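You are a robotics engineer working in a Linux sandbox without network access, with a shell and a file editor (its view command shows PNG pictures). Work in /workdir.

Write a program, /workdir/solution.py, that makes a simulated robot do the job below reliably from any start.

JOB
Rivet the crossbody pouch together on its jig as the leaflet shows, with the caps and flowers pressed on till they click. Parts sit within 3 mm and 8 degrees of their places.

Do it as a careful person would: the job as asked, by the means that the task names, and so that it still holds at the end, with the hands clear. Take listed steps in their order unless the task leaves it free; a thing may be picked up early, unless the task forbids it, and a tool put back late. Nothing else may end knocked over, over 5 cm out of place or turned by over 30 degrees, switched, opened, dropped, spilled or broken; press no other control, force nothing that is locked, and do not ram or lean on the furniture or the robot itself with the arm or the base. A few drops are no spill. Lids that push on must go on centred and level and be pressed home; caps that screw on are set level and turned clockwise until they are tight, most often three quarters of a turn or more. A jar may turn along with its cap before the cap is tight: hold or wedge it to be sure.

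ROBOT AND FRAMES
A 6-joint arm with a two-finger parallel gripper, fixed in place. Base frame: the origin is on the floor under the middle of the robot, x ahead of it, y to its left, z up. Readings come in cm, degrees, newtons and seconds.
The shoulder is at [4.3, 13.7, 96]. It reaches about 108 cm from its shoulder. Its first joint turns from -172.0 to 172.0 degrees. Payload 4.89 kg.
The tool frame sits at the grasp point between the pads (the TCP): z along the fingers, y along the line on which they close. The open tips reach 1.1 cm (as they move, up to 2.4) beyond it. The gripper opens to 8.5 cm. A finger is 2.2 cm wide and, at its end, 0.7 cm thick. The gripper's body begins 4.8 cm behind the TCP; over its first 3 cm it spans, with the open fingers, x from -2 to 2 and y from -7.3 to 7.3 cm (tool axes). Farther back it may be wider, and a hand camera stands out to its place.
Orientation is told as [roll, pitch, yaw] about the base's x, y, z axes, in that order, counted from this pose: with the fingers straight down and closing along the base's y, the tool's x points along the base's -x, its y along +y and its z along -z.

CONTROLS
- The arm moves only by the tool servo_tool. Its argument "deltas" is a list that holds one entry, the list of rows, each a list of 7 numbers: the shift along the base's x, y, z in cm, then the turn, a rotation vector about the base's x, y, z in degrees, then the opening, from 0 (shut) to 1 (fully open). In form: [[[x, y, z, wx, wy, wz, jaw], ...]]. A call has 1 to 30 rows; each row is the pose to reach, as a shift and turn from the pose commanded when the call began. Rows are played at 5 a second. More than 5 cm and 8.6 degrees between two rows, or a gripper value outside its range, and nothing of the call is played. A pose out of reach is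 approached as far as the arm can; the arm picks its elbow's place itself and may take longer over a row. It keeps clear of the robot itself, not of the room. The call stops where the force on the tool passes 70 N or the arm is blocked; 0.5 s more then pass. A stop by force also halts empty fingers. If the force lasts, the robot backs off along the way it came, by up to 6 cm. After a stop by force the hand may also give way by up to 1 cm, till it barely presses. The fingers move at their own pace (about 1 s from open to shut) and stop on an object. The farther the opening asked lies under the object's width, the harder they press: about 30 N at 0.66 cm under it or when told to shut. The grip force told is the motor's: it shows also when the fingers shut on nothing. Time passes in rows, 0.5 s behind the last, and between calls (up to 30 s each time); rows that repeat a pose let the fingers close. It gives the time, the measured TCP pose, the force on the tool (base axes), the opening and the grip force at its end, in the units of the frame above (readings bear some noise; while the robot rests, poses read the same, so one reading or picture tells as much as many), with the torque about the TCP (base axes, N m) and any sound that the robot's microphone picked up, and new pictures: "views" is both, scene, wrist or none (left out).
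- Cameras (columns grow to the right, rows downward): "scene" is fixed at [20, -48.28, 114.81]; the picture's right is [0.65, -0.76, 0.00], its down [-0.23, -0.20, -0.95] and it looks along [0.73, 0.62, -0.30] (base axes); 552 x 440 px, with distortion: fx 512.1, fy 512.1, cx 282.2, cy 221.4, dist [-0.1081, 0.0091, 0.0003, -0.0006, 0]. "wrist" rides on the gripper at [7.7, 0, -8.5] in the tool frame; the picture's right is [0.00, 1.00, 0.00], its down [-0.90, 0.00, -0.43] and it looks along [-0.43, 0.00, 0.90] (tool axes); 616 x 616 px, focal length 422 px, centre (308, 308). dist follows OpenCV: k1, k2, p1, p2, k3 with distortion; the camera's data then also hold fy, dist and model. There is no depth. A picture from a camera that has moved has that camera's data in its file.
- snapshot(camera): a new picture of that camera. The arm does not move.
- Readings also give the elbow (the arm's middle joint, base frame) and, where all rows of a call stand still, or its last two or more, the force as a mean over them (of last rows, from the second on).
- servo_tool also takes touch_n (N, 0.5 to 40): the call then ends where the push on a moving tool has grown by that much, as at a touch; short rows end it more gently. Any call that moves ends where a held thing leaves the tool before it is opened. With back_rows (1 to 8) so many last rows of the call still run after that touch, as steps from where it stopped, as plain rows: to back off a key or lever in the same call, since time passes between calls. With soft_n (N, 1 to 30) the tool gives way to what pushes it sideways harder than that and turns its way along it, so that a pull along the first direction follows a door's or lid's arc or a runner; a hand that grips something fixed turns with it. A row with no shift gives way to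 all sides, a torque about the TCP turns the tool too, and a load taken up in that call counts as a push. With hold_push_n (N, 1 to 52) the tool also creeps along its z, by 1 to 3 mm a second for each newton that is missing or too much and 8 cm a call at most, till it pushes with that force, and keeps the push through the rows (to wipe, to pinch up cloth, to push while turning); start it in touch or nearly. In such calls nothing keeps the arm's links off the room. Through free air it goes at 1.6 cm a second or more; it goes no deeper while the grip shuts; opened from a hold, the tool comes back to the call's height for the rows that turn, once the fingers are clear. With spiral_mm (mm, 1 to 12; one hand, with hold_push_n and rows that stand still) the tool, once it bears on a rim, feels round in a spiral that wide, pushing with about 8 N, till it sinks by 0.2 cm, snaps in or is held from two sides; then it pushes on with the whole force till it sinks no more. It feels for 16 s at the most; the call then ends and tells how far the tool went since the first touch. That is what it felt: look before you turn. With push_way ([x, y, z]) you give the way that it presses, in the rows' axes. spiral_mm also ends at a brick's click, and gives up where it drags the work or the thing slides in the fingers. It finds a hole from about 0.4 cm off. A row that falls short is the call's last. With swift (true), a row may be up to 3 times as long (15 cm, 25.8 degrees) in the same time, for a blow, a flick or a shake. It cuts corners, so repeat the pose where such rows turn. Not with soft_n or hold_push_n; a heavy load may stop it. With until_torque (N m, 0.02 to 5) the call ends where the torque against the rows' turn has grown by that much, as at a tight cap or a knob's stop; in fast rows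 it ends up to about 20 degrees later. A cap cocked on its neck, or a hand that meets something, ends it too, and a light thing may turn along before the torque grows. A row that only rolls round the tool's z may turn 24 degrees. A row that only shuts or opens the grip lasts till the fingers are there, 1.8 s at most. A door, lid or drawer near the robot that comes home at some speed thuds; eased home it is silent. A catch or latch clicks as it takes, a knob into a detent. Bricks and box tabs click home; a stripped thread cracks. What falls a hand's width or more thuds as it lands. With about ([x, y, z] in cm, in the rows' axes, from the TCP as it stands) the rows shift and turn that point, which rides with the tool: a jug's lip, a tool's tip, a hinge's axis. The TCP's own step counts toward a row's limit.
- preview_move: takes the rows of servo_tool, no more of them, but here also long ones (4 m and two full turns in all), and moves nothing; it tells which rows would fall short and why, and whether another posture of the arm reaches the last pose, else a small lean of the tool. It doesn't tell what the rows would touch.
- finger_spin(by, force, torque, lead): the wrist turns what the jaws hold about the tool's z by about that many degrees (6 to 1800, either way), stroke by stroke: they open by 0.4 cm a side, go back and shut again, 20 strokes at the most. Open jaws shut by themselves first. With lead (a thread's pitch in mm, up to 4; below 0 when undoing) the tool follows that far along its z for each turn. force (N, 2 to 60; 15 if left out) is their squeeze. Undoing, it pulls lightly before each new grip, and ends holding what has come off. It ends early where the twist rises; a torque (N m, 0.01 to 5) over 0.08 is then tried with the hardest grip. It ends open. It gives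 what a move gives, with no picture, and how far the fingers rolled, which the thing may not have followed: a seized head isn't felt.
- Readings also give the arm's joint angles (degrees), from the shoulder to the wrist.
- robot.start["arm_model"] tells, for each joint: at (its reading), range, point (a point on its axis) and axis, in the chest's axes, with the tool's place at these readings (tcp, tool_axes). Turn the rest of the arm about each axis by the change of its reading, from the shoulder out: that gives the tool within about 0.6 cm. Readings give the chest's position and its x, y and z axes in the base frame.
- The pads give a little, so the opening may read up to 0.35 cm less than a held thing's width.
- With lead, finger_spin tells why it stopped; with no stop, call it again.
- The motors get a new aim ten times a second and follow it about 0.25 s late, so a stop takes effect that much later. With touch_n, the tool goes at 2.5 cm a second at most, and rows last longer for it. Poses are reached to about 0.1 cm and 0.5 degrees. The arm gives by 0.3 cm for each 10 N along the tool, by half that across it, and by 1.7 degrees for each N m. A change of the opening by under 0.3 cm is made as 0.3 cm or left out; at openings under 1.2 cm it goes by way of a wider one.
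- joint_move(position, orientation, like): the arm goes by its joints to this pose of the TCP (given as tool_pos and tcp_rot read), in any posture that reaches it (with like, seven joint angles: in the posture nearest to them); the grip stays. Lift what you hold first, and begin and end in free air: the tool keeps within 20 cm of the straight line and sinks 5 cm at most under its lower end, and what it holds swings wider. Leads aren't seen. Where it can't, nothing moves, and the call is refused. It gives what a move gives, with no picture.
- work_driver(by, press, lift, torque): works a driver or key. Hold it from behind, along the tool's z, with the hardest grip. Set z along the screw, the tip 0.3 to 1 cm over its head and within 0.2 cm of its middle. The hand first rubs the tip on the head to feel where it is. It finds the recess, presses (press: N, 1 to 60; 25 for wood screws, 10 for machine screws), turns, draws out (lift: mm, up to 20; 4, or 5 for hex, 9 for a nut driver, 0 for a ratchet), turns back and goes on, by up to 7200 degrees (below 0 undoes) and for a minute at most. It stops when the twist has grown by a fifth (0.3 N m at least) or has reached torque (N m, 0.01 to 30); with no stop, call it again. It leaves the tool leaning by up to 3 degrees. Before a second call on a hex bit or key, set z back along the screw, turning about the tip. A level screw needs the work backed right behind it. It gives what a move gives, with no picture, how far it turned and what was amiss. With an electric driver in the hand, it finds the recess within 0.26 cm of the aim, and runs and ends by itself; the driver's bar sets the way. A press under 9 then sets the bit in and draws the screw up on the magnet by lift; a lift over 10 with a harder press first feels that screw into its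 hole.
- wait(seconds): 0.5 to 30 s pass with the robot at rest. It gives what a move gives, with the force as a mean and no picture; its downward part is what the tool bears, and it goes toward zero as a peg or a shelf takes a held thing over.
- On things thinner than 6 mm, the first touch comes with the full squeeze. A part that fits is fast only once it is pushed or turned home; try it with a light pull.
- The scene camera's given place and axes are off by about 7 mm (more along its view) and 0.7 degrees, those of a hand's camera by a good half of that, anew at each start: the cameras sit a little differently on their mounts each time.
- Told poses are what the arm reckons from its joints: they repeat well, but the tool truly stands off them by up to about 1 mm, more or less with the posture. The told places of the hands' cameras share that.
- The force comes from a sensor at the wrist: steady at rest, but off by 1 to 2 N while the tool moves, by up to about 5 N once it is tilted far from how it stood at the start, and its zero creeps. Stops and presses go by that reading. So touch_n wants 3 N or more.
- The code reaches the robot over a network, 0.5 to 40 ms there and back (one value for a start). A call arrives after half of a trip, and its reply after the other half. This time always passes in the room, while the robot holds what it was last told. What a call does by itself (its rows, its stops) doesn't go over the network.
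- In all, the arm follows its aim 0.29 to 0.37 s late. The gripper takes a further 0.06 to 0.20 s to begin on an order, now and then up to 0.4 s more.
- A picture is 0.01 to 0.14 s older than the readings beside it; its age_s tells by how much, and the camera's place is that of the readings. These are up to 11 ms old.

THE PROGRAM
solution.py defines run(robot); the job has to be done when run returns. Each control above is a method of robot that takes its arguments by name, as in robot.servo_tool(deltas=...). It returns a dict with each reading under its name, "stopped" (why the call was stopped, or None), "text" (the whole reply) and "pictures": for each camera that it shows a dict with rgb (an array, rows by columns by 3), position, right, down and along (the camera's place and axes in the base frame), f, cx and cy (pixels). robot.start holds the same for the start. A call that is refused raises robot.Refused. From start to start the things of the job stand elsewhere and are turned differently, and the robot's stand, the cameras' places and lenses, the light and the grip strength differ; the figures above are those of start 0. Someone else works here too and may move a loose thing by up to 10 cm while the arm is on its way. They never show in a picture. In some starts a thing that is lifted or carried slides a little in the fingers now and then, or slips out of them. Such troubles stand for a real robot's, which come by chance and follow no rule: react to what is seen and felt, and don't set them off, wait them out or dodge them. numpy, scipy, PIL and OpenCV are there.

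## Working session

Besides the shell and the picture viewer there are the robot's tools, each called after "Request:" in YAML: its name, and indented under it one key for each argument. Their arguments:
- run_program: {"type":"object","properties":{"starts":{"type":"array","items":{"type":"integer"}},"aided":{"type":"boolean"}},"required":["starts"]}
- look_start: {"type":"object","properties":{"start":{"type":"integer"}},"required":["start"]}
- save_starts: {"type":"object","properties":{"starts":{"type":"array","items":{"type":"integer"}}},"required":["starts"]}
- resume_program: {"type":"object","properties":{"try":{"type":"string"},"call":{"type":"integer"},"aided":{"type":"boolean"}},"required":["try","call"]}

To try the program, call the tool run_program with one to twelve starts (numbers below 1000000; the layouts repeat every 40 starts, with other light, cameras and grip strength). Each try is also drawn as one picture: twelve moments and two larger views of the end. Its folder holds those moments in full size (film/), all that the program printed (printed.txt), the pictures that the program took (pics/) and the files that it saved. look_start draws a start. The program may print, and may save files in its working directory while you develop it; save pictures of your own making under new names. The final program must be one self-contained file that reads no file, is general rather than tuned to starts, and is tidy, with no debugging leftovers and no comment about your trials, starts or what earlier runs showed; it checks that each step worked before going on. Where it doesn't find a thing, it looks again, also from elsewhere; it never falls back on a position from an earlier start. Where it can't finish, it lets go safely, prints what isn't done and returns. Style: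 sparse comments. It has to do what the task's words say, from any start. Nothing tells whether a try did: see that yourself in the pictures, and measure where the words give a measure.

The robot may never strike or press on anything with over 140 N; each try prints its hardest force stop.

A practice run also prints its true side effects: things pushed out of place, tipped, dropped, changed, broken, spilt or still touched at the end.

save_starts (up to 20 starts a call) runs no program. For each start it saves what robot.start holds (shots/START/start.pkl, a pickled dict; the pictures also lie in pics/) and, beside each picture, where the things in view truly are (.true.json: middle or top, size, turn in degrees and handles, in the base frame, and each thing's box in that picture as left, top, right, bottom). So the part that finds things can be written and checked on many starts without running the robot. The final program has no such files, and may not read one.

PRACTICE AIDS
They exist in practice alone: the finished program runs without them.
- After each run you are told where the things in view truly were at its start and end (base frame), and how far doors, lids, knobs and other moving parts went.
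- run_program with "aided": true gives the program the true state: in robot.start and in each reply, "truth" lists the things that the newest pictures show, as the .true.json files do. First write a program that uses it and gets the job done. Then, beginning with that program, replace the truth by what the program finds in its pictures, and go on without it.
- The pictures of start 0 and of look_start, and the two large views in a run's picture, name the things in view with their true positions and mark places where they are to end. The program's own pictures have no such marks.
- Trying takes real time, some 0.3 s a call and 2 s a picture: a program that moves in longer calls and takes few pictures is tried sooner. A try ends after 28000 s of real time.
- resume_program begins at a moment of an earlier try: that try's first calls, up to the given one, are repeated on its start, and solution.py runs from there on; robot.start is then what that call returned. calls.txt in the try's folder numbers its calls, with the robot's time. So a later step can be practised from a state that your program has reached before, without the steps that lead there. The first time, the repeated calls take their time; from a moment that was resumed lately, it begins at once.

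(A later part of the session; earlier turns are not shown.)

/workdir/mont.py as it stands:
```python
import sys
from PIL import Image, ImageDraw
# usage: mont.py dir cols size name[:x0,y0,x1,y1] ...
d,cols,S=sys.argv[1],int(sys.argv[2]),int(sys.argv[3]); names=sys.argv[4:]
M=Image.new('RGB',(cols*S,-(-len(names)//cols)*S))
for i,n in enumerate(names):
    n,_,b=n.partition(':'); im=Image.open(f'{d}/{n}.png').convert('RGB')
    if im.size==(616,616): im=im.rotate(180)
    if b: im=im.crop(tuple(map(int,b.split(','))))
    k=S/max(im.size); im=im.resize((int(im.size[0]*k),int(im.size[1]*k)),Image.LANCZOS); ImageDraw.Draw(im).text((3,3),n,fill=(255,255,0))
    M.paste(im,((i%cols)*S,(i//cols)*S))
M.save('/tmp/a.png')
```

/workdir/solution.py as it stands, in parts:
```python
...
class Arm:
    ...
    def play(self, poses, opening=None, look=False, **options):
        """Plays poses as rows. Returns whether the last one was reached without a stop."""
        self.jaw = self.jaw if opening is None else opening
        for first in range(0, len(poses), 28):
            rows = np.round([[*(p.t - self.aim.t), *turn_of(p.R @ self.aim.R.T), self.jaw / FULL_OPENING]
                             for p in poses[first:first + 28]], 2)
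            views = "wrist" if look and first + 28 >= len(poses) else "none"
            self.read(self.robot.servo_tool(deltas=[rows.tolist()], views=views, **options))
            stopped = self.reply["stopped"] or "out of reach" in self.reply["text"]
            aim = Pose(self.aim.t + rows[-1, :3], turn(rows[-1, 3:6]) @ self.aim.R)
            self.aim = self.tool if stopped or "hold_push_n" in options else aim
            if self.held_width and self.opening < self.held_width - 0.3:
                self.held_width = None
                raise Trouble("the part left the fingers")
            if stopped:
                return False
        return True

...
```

View /tmp/a.png

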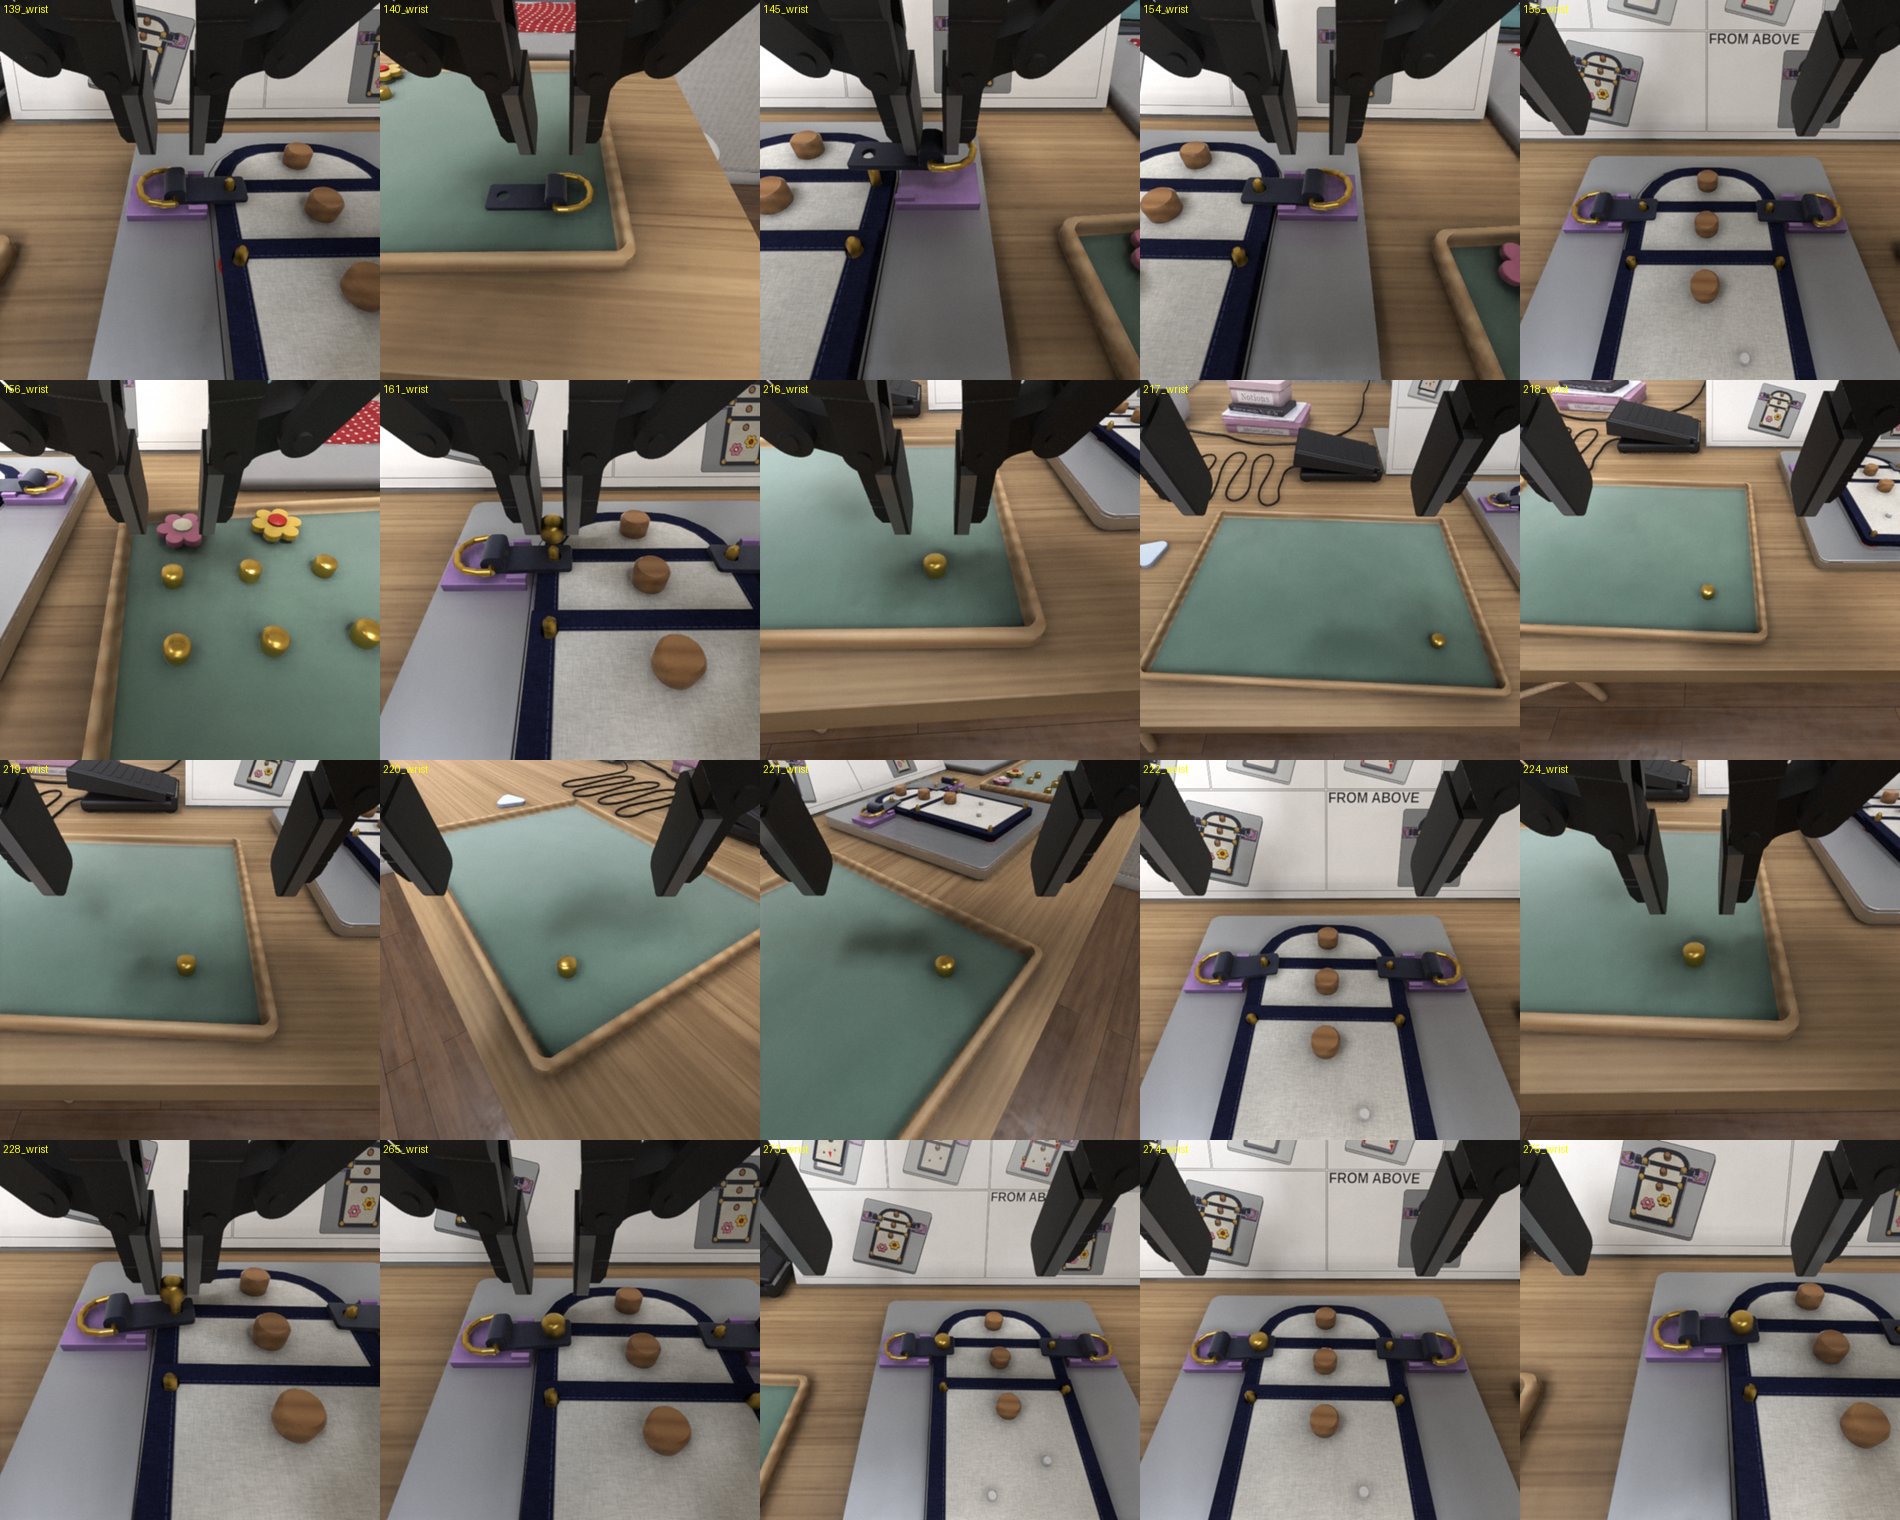

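```bash
cd /workdir && python mont.py runs/064_start3259/pics 5 380 276_wrist 277_wrist 279_wrist 280_wrist 283_wrist 293_wrist 294_wrist 298_wrist 301_wrist 308_wrist 314_wrist 316_wrist 327_wrist 337_wrist 349_wrist 357_wrist 374_wrist 386_wrist 391_wrist 407_wrist
```

```text
(no output)
```

View /tmp/a.png

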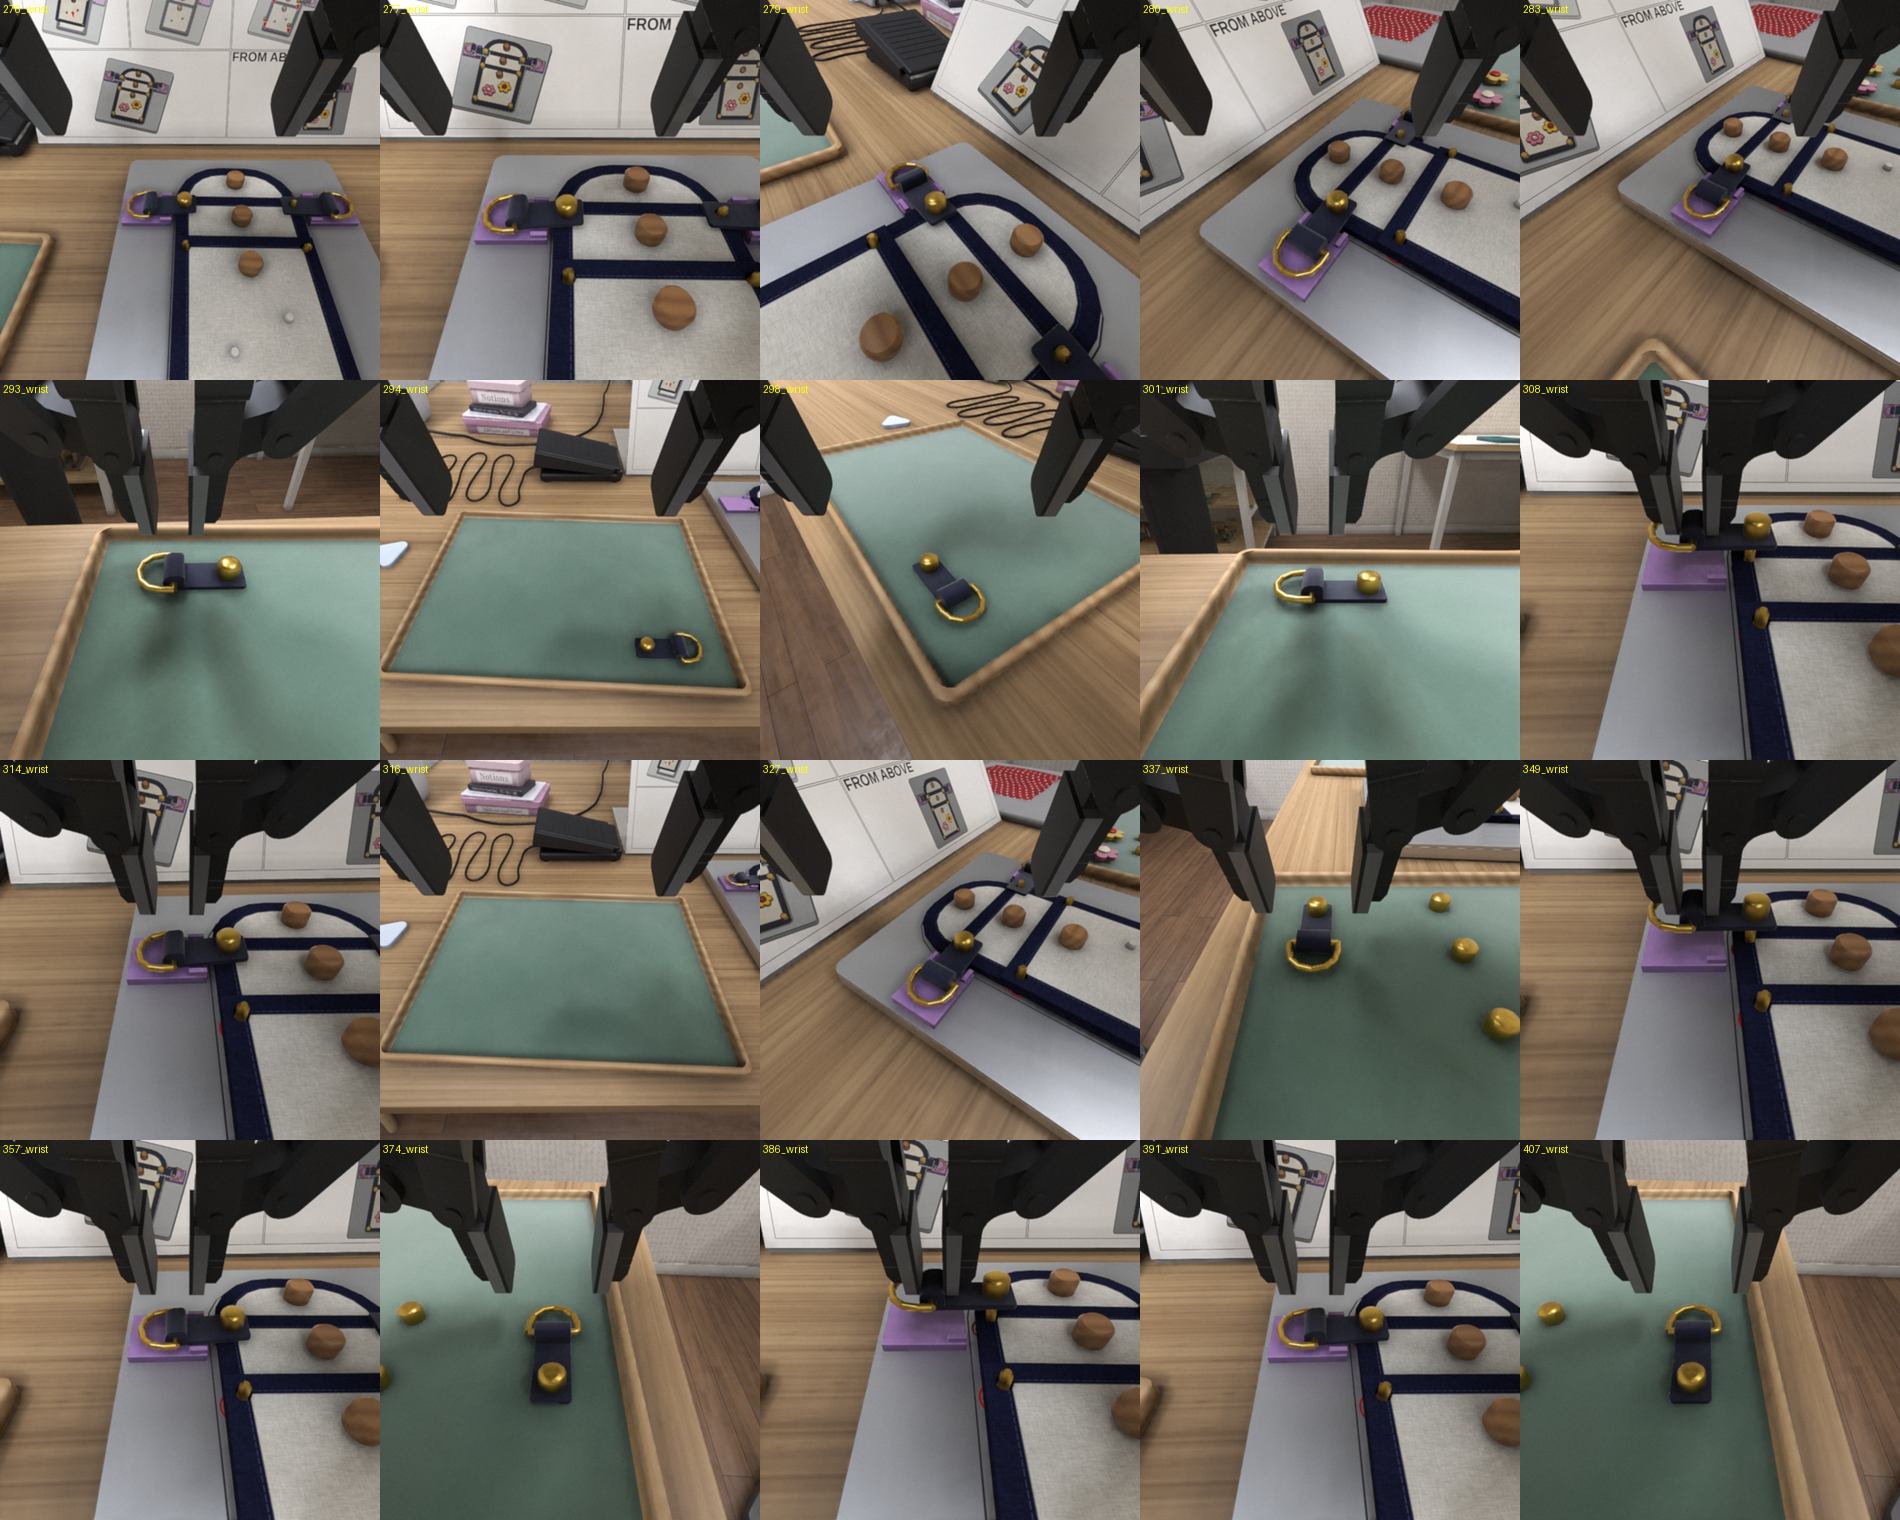

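```bash
cd /workdir && python mont.py runs/064_start3259/pics 5 380 419_wrist 425_wrist 427_wrist 442_wrist 445_wrist 447_wrist 456_wrist 462_wrist 467_wrist 473_wrist 474_wrist 478_wrist 491_wrist 492_wrist 494_wrist 500_wrist 518_wrist 523_wrist 529_wrist 605_wrist; ls runs/064_start3259/pics | grep -v png | head -5; cat runs/064_start3259/pics/273_wrist.json | head -40
```

```text
000_scene.json
000_wrist.json
001_wrist.json
002_wrist.json
003_wrist.json
{"position": [75.53, 26.42, 95.39], "right": [-0.0027, 1.0, 0.0004], "down": [0.7642, 0.0017, 0.6449], "along": [0.6449, 0.002, -0.7642], "f": 421.9, "cx": 308.0, "cy": 308.0, "age_s": 0.051}
```

View /tmp/a.png

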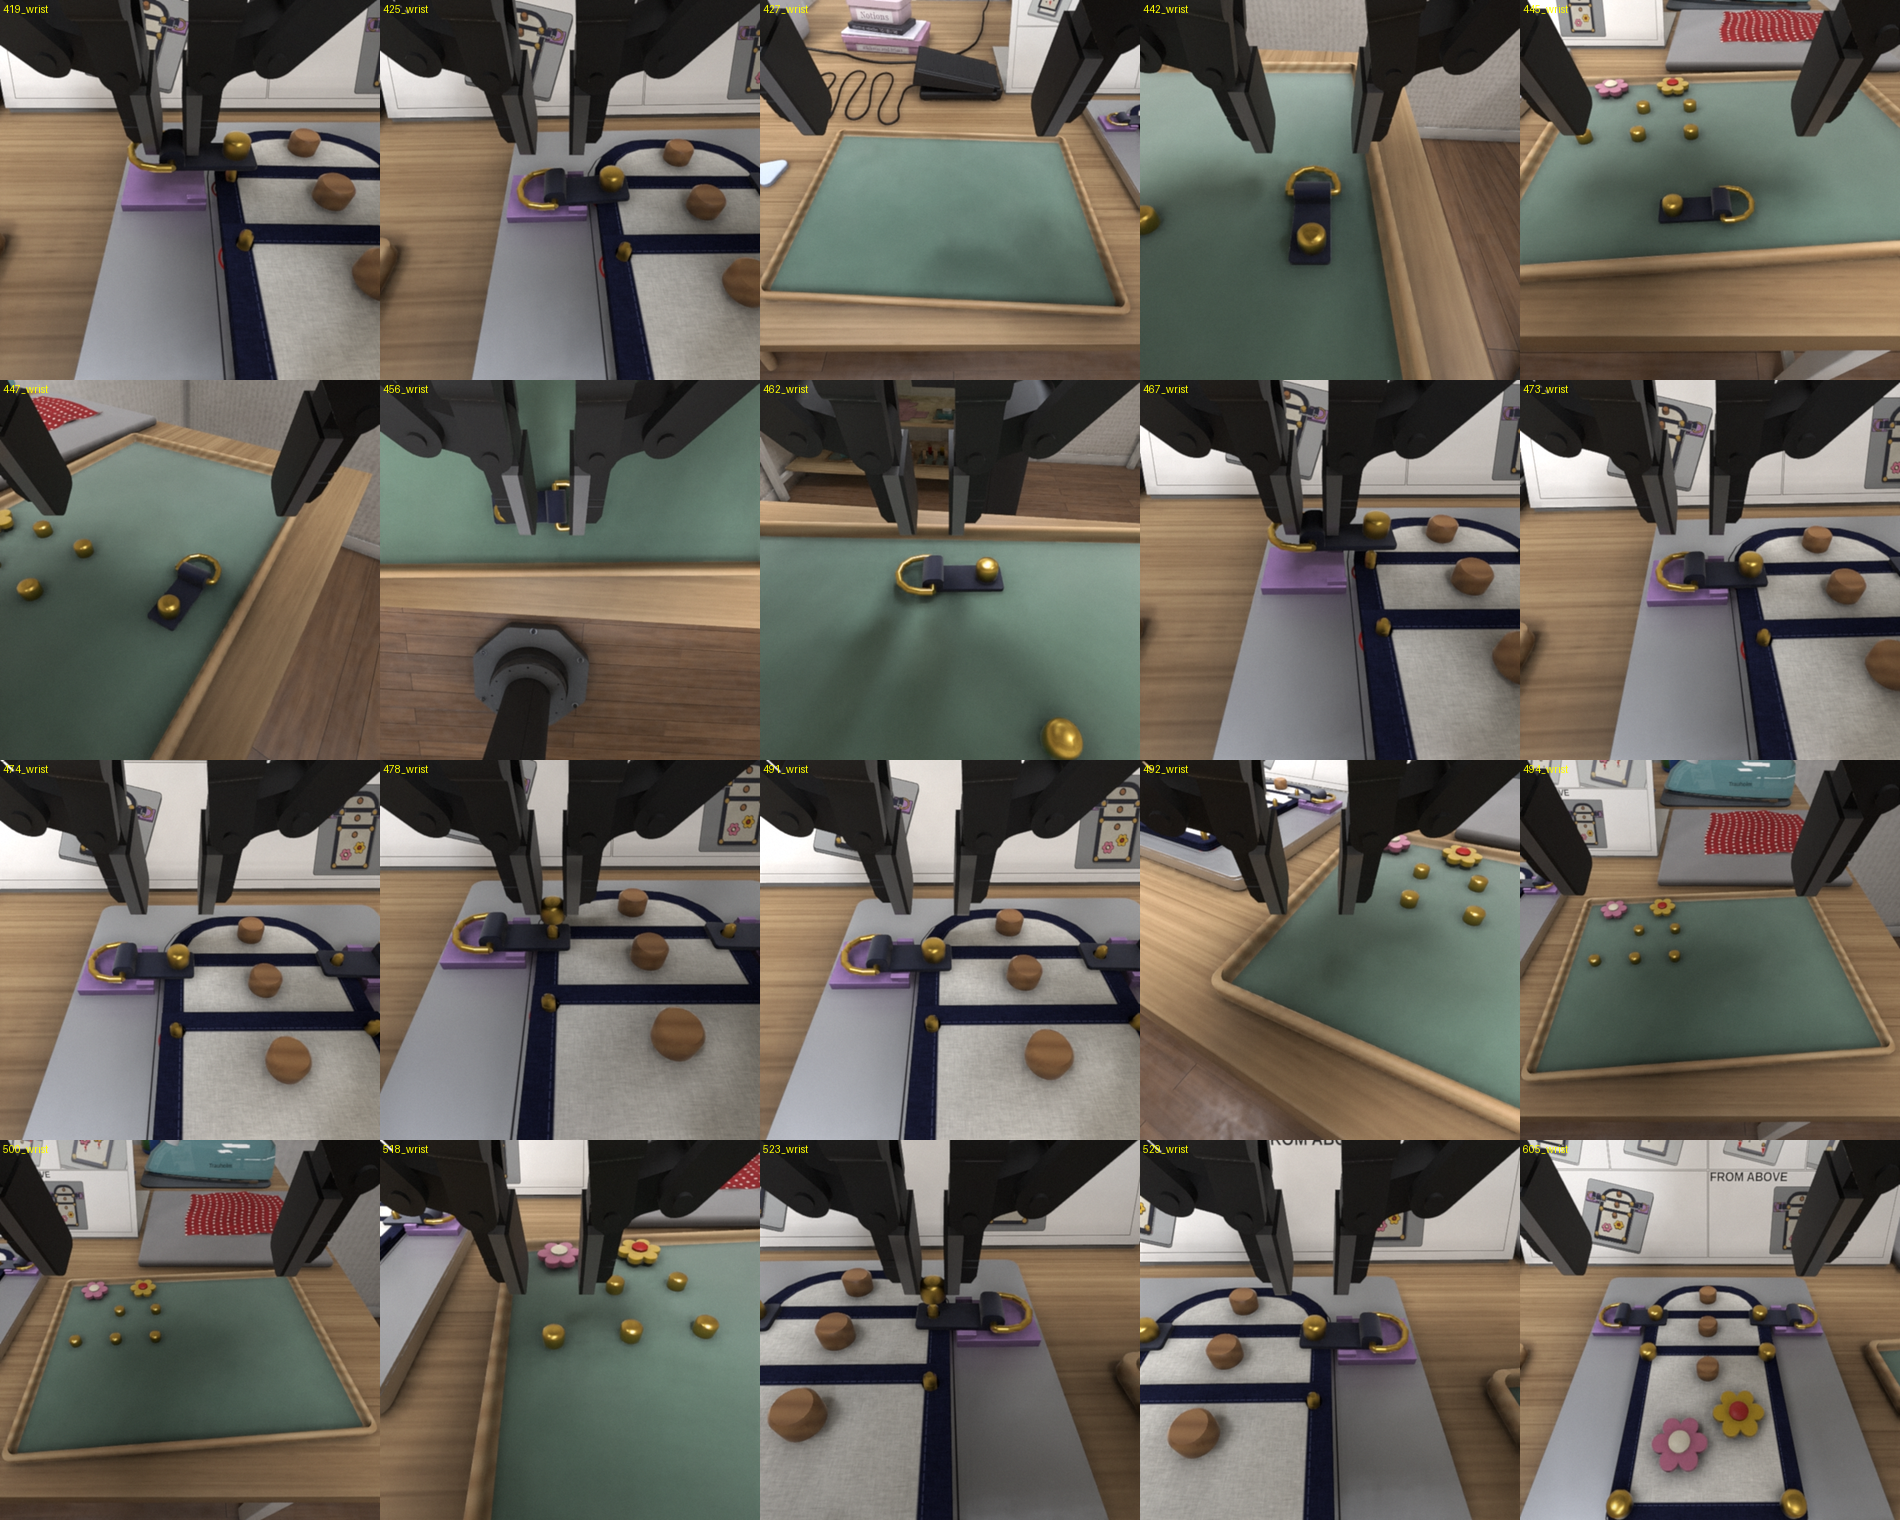

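```bash
cd /workdir && cat build.py && cat ed.py && cat off.py && cat chk.py && python build.py && wc -l solution.py
```

```text
import glob,sys,base64
src=''.join(open(f).read() for f in sorted(glob.glob('/workdir/src/*.py')))
if 'final' in sys.argv:
    src=''.join(l for l in src.splitlines(True) if '#DEV' not in l).replace(" if 'RESUME' not in globals() else resume_job(robot)","")
else:
    src+=open('/workdir/dev_tail.py').read()
    for a in sys.argv[1:]:
        if ':' in a:
            r,c=a.split(':'); f=glob.glob(f'/workdir/runs/{r}*/state{int(c):03d}.pkl')[0]
            src+='RESUME = %r\n'%base64.b64encode(open(f,'rb').read())
        else: src+=open(a).read()
compile(src,'s','exec'); open('/workdir/solution.py','w').write(src)
def sub(p,a,b):
    s=open(p).read(); assert s.count(a)==1,(p,a,s.count(a)); open(p,'w').write(s.replace(a,b))
def cut(p,a,b,new):
    s=open(p).read(); i=s.index(a); j=s.index(b,i) if b else len(s); open(p,'w').write(s[:i]+new+s[j:])
A,B,C,D,E_,F,G=['/workdir/src/'+n for n in ('a_geom.py','b_shapes.py','c_vision.py','d_find.py','e_arm.py','f_look.py','g_job.py')]
import pickle,glob,sys
OFFLINE=True
src=''.join(open(f).read() for f in sorted(glob.glob('/workdir/src/**.py')))
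exec(src+open('/workdir/dev_tail.py').read())
np.set_printoptions(precision=3,suppress=True,linewidth=170)
def load(p): return pickle.load(open(p,'rb'))
def axes_of(pc):
    u,_,v=np.linalg.svd(np.c_[pc['right'],pc['down'],pc['along']]); return u@v
M0=np.c_[[0,1,0],[-.9028,0,-.4305],[-.4305,0,.9028]]; u,_,v=np.linalg.svd(M0); M0=u@v
def tool_of(pc): return Pose(pc['tool_pos'],axes_of(pc)@M0.T)
def mount_of(x): return Pose(np.array([7.7,0,-8.5])+x[:3],M0@turn(x[3:6]))
def overlay(view,items,centre=None,h=60,n=480,fingers=False):
    uv=view.middle if centre is None else view.project(centre); k=n/(2*h)
    M=np.array([[-k,0,n/2+k*uv[0]],[0,-k,n/2+k*uv[1]]])
    im=cv2.warpAffine(np.uint8(np.clip(view.picture['rgb'],0,255)),M,(n,n),flags=cv2.INTER_CUBIC)
    for edges,pose in items:
        for e in edges:
            P,N=outline(view,pose,e)
            for q in view.project(pose(P))@M[:,:2].T+M[:,2]: cv2.circle(im,(int(q[0]*8),int(q[1]*8)),5,(255,0,255) if e.measure!='magenta' else (0,255,255),-1,cv2.LINE_AA,3)
    if fingers:
        for p in finger_shapes(view.opening):
            q=hull_of(view,view.tool,p)[1]@M[:,:2].T+M[:,2]; cv2.polylines(im,[np.int32(q*8)],True,(0,255,0),1,cv2.LINE_AA,3)
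    return im
def sheet(T,cols,path='/tmp/a.png'):
    while len(T)%cols: T.append(np.zeros_like(T[0]))
    cv2.imwrite(path,np.vstack([np.hstack(T[i:i+cols]) for i in range(0,len(T),cols)])[:,:,::-1])
def lv(run,n):
    d=load(glob.glob(f'/workdir/runs/{run}*/v{n:03d}.pkl'.replace('/*/','/'))[0] if glob.glob(f'/workdir/runs/{run}*/v{n:03d}.pkl'.replace('/*/','/')) else glob.glob(f'/workdir/runs/{run}*/**/v{n:03d}.pkl',recursive=True)[0])
    pic=dict(d['pic']); pic['rgb']=cv2.imdecode(d['png'],cv2.IMREAD_UNCHANGED)
    v=View(pic,Pose(*d['tool']),Pose(*d['mount']),d['opening'],d['balance'])
    j=Job.__new__(Job); j.jig=d['jig'] and Pose(*d['jig']); P={p.name:p for p in (POST,CAP,TAB,YELLOW,PINK,BACK,TALL,SHORT)}
    j.loose=[]; j.barred=[]; j.tried=collections.Counter(); j.awkward=[]; j.trays={}; j.mount=Pose(*d['mount']); j.steps=list(leaflet(j.jig)) if j.jig else []
    for s_ in j.steps[:len(d['seated'])]: s_.done=True
    if 'state' in d: j.__dict__.update(_rich(d['state']))
    v.job=j
    return v
def whole(v,items=(),n=616): return overlay(v,items,None,308,n)
import sys,glob,re
for pat in sys.argv[1:]:
  for f in sorted(glob.glob(f'runs/{pat}*/log.txt')):
    L=open(f).read().splitlines()
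    ev=[re.sub(' +',' ',l.replace('array','').replace('rivet ',''))[:150] for l in L if l.startswith(('FALL','TROUBLE','EXAM','RESCUE','BAD','NO','Not'))]
    more=sum(l.startswith('  probe') and '[0. 0. 0.]' not in l[:20] for l in L)
    print(f.split('/')[1],'snaps',sum('heard: snap' in l for l in L),'extra probes',more,'flowers',[' '.join(l.split()[3:5]) for l in L if re.match('grip .* flower',l)])
    for e in ev: print('   ',e)
1719 solution.py
```

Request:
run_program:
  starts: [3259]

```text
start 3259: the program ran to its end; ended at 505 s after 235 calls; force stops 0; side effects: none; picture: runs/065_start3259/film.png
truly, at the start (base frame, cm): rivet post middle [68.5, 3.5, 76.3], turned -86.0 degrees; rivet post middle [68.8, -0.6, 76.3], turned -86.0 degrees; rivet post middle [69.1, -4.8, 76.3], turned -86.0 degrees; rivet post middle [72.7, 3.8, 76.3], turned -86.0 degrees; rivet post middle [73.0, -0.3, 76.3], turned -86.0 degrees; rivet post middle [73.3, -4.5, 76.3], turned -86.0 degrees; back panel middle [76.8, 59.1, 76.2], turned -93.0 degrees; tall pocket middle [75.8, 45.1, 76.2], turned -93.0 degrees; short pocket middle [81.6, -14.9, 76.2], turned -86.0 degrees; strap tab middle [70.7, -11.8, 76.0], turned -86.0 degrees; strap tab middle [71.2, -18.7, 76.0], turned -86.0 degrees; rivet cap middle [76.9, 4.2, 76.0], turned -86.0 degrees; rivet cap middle [77.2, 0.0, 76.0], turned -86.0 degrees; rivet cap middle [77.5, -4.2, 76.0], turned -86.0 degrees; rivet cap middle [81.1, 4.5, 76.0], turned -86.0 degrees; rivet cap middle [81.4, 0.3, 76.0], turned -86.0 degrees
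truly, at the end (base frame, cm): back panel middle [84.0, 21.4, 77.1], turned -90.0 degrees; tall pocket middle [82.0, 21.5, 77.3], turned -90.0 degrees; short pocket middle [80.0, 21.5, 77.6], turned -90.0 degrees; strap tab middle [88.8, 27.9, 77.5], turned 90.0 degrees; strap tab middle [88.8, 14.9, 77.5], turned -90.0 degrees; rivet cap middle [88.8, 17.1, 77.7], turned 12.0 degrees; rivet cap middle [84.8, 17.1, 77.7], turned -85.0 degrees; rivet cap middle [75.3, 25.9, 77.7], turned -86.0 degrees; rivet cap middle [88.8, 25.9, 77.7], turned -85.0 degrees; rivet cap middle [84.8, 25.9, 77.7], turned -85.0 degrees; rivet cap middle [75.3, 17.1, 77.7], turned -72.0 degrees; felt flower middle [78.1, 23.1, 77.8], turned -90.0 degrees; felt flower middle [79.9, 19.6, 77.8], turned -91.0 degrees; rivet jig middle [84.0, 21.5, 76.1], turned -90.0 degrees; crossbody pouch leaflet middle [108.5, 21.5, 88.3], turned -90.0 degrees; rivet tray middle [77.2, -7.7, 75.6], turned -86.0 degrees
Done: the pouch is riveted together.
```

```bash
cd /workdir && cp final_v19.py solution.py && cat dev_tail.py && grep -n "calib" runs/065_start3259/log.txt && grep -n -A14 "grip rivet cap" runs/065_start3259/log.txt | head -60 | cut -c1-220; sed -n '130,240p' runs/064_start3259/calls.txt | tr '\n' ';' | sed 's/servo_tool//g'
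```

```text
import pickle as _pk, os as _os
np.set_printoptions(precision=2, suppress=True, linewidth=200)
_n = [0]
import builtins as _bi
def print(*a, **k):
    if _os.path.exists("/workdir/src") and "OFFLINE" in globals(): return _bi.print(*a, **k)
    with open("log.txt", "a") as f: _bi.print(*a, file=f)
    if str(a[0]).startswith(("Not done", "Done", "NO ")): _bi.print(*a)
_calls = [0]
def log_view(job, view):
    _n[0] += 1
    pic = {k: v for k, v in view.picture.items() if k != "rgb"}
    ok, png = cv2.imencode(".png", np.asarray(view.picture["rgb"]))
    _pk.dump(dict(pic=pic, png=png, tool=(view.tool.t, view.tool.R), mount=(job.mount.t, job.mount.R), opening=view.opening,
                  balance=job.balance, jig=job.jig and (job.jig.t, job.jig.R), seated=[(p.name, q.t, q.R) for p, q in job.seated],
                  state=_flat({k: v for k, v in vars(job).items() if k != "arm"})), open(f"v{_n[0]:03d}.pkl", "wb"))
def log_call(arm, pose):
    r = arm.reply
    extra = [l for l in r["text"].split("\n") if not l.startswith(("time", "tool_pos", "tcp_rot", "contact_f", "mean f", "moment", "gripper_w", "grasp_f", "joint a", "elbow", "joints allow", "chest", "pictures"))]
    if extra:
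        print("   !", r["time"], [e[:110] for e in extra], arm.force)
def log_fit(tag, f, ref):
    print(f"{tag} v{_n[0]} {f.part.name}", f.pose.t, "d", f.pose(f.part.centre) - ref(f.part.centre), turn_of(f.pose.R @ ref.R.T), f.shares[:3], f.counts[:3])


import base64 as _b64, io as _io
_KEEP = {p.name: p for p in (POST, CAP, TAB, YELLOW, PINK, BACK, TALL, SHORT, RING, POST_TIP, POCKET_FACE)}
def _flat(o):
    if isinstance(o, Part): return ("@part", o.name)
    if isinstance(o, (Pose, Fit)) or type(o).__name__ in ("Arm", "Step", "Grip"): return ("@obj", type(o).__name__, {k: _flat(v) for k, v in vars(o).items() if k not in ("robot", "reply")})
    if isinstance(o, View): return None
    if isinstance(o, dict): return ("@dict", [(_flat(k), _flat(v)) for k, v in o.items()])
    if isinstance(o, (list, tuple)): return ("@" + type(o).__name__, [_flat(v) for v in o])
    return o
def _rich(o):
    if not isinstance(o, tuple): return o
    if o[0] == "@part": return _KEEP[o[1]]
    if o[0] == "@obj":
        c = globals()[o[1]]; x = c.__new__(c); x.__dict__.update({k: _rich(v) for k, v in o[2].items()}); return x
    if o[0] == "@dict": return {_rich(k): _rich(v) for k, v in o[1]}
    return (list if o[0] == "@list" else tuple)(_rich(v) for v in o[1])
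class _Counting:
    def __init__(self, robot): self._r = robot
    def __getattr__(self, k):
        f = getattr(self._r, k)
        if k in ("start", "Refused"): return f
        def g(**kw):
            _calls[0] += 1
            return f(**kw)
        return g
def log_state(job):
    _pk.dump(dict(state=_flat(vars(job)), calls=_calls[0], n=_n[0]), open(f"state{_calls[0]:03d}.pkl", "wb"))
    print(f"== step {len(job.seated)} call {_calls[0]} t {job.arm.reply['time']}")
def resume_job(robot):
    d = _pk.loads(_b64.b64decode(RESUME)); job = Job.__new__(Job); job.__dict__.update(_rich(d["state"]))
    Job.locate_jig = lambda self: None; job.arm.robot = robot; job.arm.read(robot.start); _calls[0] = d["calls"]; _n[0] = d["n"]
    return job
_run = run
def run(robot):
    _run(_Counting(robot))
_rj = resume_job
def resume_job(robot):
    job = _rj(robot); job.__dict__.setdefault("awkward", []); job.tried = collections.Counter(); done = [s.done for s in job.steps]; job.steps = list(leaflet(job.jig))
    for s, d in zip(job.steps, done): s.done = d
    return job
1:calib 17 [-0.75 -0.26  0.97 -0.25 -0.83  0.28 75.3  21.53 76.46 -0.39] 0.01131005480373679 [1.   1.01 1.  ]
136:grip rivet cap 1.19 36.8 [-0.03  0.01 -0.01] [ 1.05  1.61 -0.34] 92.0
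137-hand v49 rivet cap [88.87 25.87 78.51] d [-0.02 -0.02 -0.01] [-0.01 -0.02 -0.01] [0.8] [56]
138-  twist -0.014259901600496505 0.6057614626433205
139-mark v49 post's tip [88.85 25.87 76.16] d [ 0.01  0.04 -0.  ] [-0.  0. -0.] [1.] [21]
140-  probe [0. 0. 0.] [ 0.   -0.02  0.8 ] [ 0.   -0.03  0.16] [-0.01 -0.02 -0.01] [0.5 0.9 1.7]
141-   ! 294.5 ['heard: snap'] [-2.4  0.  16.6]
142-  push 1.1 [-0.04 -0.01 -0.1 ] [-2.4  0.  16.6]
143-== step 12 call 137 t 299.1
144-plan rivet cap 0.9 18.0 0 0 0.06
145-close v50 rivet cap [76.87  4.17 75.58] d [-0.11  0.08 -0.  ] [0. 0. 0.] [0.96] [84]
146-plan rivet cap 0.9 18.0 0 0 0.06
147:grip rivet cap 1.19 37.4 [ 0.09  0.01 -0.  ] [ 1.03  0.6  -0.39] 100.1
148-   ! 310.4 ['stopped in row 11: the held thing left the tool; the commanded pose is now the measured one'] [ 0.8  0.6 -0.4]
149-TROUBLE cap 2 the part left the fingers v50 [12.17 -4.84  5.09] 0.0
150-Cap 2: the part left the fingers. Trying again.
151-note v51 [('rca', 7.2, -6.9)] odd [('back panel', 3.7, -0.1), ('back panel', 7.2, 6.7), ('back panel', 3.7, -0.1), ('back panel', 3.7, -0.1), ('rivet post', 13.4, 11.3)]
152-EXAMINED v54 rivet post [ 7.2  -6.93  0.45] [('rivet cap', array([ 7.23, -6.92, -0.02]), 0, 0, 2.59)]
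153-after v55 strap tab [88.97 25.84 76.87] d [ 0.09 -0.   -0.02] [0.58 0.22 1.21] [0.49 0.86 0.41] [152 109  27]
154-after v55 strap tab [88.79 16.92 76.9 ] d [ 0.02 -0.12  0.  ] [-0.5   0.26  0.22] [0.6  0.88 0.04] [149 106  26]
155-== step 12 call 148 t 329.6
156-plan rivet cap 0.9 18.0 0 -60 0.15
157-close v56 rivet cap [82.49 14.55 76.44] d [ 0.01 -0.01 -0.  ] [-0. -0. -0.] [1.] [83]
158-plan rivet cap 0.9 18.0 0 -60 0.15
159:grip rivet cap 1.16 36.6 [ 0.01 -0.01 -0.01] [1.07 2.05 0.69] 74.9
160-hand v57 rivet cap [88.73 17.06 78.55] d [-0.02 -0.02 -0.  ] [-0.01 -0.02 -0.01] [0.87] [53]
161-  twist -0.005602268326384774 0.703347366785659
162-mark v57 post's tip [88.81 17.08 76.16] d [0.03 0.04 0.  ] [ 0.  0. -0.] [1.] [19]
163-  probe [0. 0. 0.] [0.02 0.03 0.83] [0.02 0.04 0.15] [-0.1   0.08 -0.14] [1.3 0.7 0.3]
164-   ! 348.0 ['heard: snap'] [ 1.   1.1 15. ]
165-  push 1.1 [-0.03 -0.   -0.15] [ 1.   1.1 15. ]
166-== step 13 call 159 t 352.6
167-plan rivet cap 0.9 18.0 0 0 0.22
168-close v58 rivet cap [81.35  0.29 75.58] d [-0.1   0.11 -0.  ] [0. 0. 0.] [0.99] [84]
169-plan rivet cap 0.9 18.0 0 0 0.22
170:grip rivet cap 1.19 37.2 [ 0.   -0.03 -0.02] [ 1.27  1.38 -0.38] 91.7
171-hand v59 rivet cap [84.81 25.86 78.5 ] d [-0.06  0.01 -0.  ] [ 0.01  0.06 -0.01] [0.88] [56]
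172-  twist -0.00696412441288885 0.6930451902008132
173-mark v59 post's tip [84.79 25.85 76.16] d [-0.05 -0.01 -0.  ] [0. 0. 0.] [1.] [20]
174-  probe [0. 0. 0.] [0.02 0.02 0.8 ] [-0.    0.01  0.21] [0.11 0.16 0.02] [0.3 0.9 1.9]
175-   ! 369.6 ['heard: snap'] [ 0.4  0.9 17.7]
176-  push 1.1 [-0.07 -0.01 -0.08] [ 0.4  0.9 17.7]
177-== step 14 call 170 t 374.2
178-plan rivet cap 0.9 18.0 0 0 0.22
179-close v60 rivet cap [77.17 -0.02 75.58] d [-0.1   0.07 -0.  ] [ 0.  0. -0.] [0.96] [84]
180-plan rivet cap 0.9 18.0 0 0 0.22
181:grip rivet cap 1.19 36.8 [0.03 0.01 0.03] [ 1.15  0.89 -0.65] 100.0
182-hand v61 rivet cap [84.76 17.03 78.51] d [-0.   -0.03 -0.  ] [-0.01 -0.05 -0.02] [0.86] [56]
183-  twist -0.01862981713398426 0.6358283294873447
184-mark v61 post's tip [84.79 17.09 76.16] d [0.02 0.02 0.  ] [0. 0. 0.] [1.] [19]
185-  probe [0. 0. 0.] [0.04 0.   0.8 ] [ 0.02 -0.01  0.17] [-0.01 -0.05 -0.02] [1.3 1.  1.4]
186-   ! 391.3 ['heard: snap'] [ 1.9  0.8 17.5]
187-  push 1.1 [-0.06 -0.   -0.11] [ 1.9  0.8 17.5]
188-== step 15 call 181 t 396.1
189-plan rivet cap 0.9 18.0 0 0 0.22
190-close v62 rivet cap [77.49 -4.22 75.58] d [-0.05  0.07 -0.  ] [ 0. -0.  0.] [0.98] [83]
191-plan rivet cap 0.9 18.0 0 0 0.22
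192:grip rivet cap 1.19 36.9 [-0.01 -0.03 -0.04] [ 1.29  1.14 -0.75] 99.0
193-hand v63 rivet cap [75.28 26.   78.55] d [-0.04  0.01  0.  ] [-0.03 -0.21  0.01] [0.84] [55]
194-  twist 0.009953626106806723 0.6411185885073601
195-mark v63 post's tip [75.31 25.88 76.16] d [-0.02 -0.05 -0.  ] [ 0. -0.  0.] [1.] [22]
130 286.4 s ;131 287.9 s ;132 289.4 s ;133 291.3 s ;134 292.6 s ;135 294.4 s ;136 295.7 s ;137 297.6 s ;138 298.9 s ;139 300.8 s ;140 302.1 s ;141 303.5 s ;142 305.4 s ;143 306.7 s ;144 308.2 s ;145 310.1 s ;146 311.4 s ;147 313.2 s ;148 314.5 s ;149 316.0 s ;150 317.9 s ;151 319.4 s ;152 321.3 s ;153 322.6 s ;154 324.0 s ;155 325.5 s ;156 327.4 s ;157 328.9 s ;158 330.4 s ;159 332.3 s ;160 333.6 s ;161 335.4 s ;162 336.9 s ;163 338.4 s ;164 340.3 s ;165 341.6 s ;166 343.1 s ;167 344.9 s ;168 346.4 s ;169 347.9 s ;170 349.8 s ;171 351.1 s ;172 353.0 s ;173 354.4 s ;174 356.3 s ;175 357.6 s ;176 361.5 s ;177 363.1 s ;178 364.6 s ;179 366.3 s ;180 368.4 s ;181 370.5 s ;182 372.2 s ;183 375.1 s ;184 379.5 s ;185 382.6 s ;186 386.2 s ;187 388.6 s ;188 390.5 s ;189 391.9 s ;190 395.8 s ;191 397.2 s ;192 399.0 s ;193 400.3 s ;194 402.2 s ;195 403.5 s ;196 405.4 s ;197 406.7 s ;198 408.2 s ;199 410.0 s ;200 411.3 s ;201 413.2 s ;202 414.5 s ;203 416.4 s ;204 417.6 s ;205 419.5 s ;206 420.8 s ;207 422.3 s ;208 424.2 s ;209 425.9 s ;210 427.3 s ;211 429.2 s ;212 430.7 s ;213 432.2 s ;214 434.1 s ;215 435.6 s ;216 437.4 s ;217 438.7 s ;218 440.6 s ;219 441.7 s ;220 443.8 s ;221 445.3 s ;222 446.9 s ;223 448.4 s ;224 450.1 s ;225 452.4 s ;226 454.1 s ;227 456.2 s ;228 457.7 s ;229 459.2 s ;230 461.1 s ;231 462.5 s ;232 465.6 s ;233 467.6 s ;234 469.4 s ;235 471.1 s ;236 473.3 s ;237 476.2 s ;238 480.5 s ;239 488.4 s ;240 491.4 s ;
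```

```bash
cd /workdir && ls runs/065_start3259/pics | grep png | tr '\n' ' ' | sed 's/_wrist.png//g'; python - <<'E'
from PIL import Image, ImageDraw
L=[('064_start3259',n) for n in ('139','155','161','222','228','265','478','491')]
M=Image.new('RGB',(4*480,2*480))
for i,(r,n) in enumerate(L):
    im=Image.open(f'runs/{r}/pics/{n}_wrist.png').rotate(180)
    b={'139':(260,220,420,380),'155':(120,260,280,420),'222':(120,260,280,420)}.get(n,(200,200,360,360))
    im=im.crop(b).resize((480,480),Image.BICUBIC); ImageDraw.Draw(im).text((3,3),n,fill=(255,255,0)); M.paste(im,((i%4)*480,(i//4)*480))
M.save('/tmp/a.png')
E
```

```text
000_scene.png 000 001 002 003 005 006 008 009 011 016 021 023 028 037 038 044 050 052 057 064 065 070 075 077 082 089 090 092 093 098 099 105 106 111 112 118 119 124 125 131 132 138 145 146 151 157 158 159 164 170 171 176 178 179 180 182 183 184 189 195 196 201 207 208 213 219 220 225 231 232 237 246 248 252 256 263 267 271 278 
```

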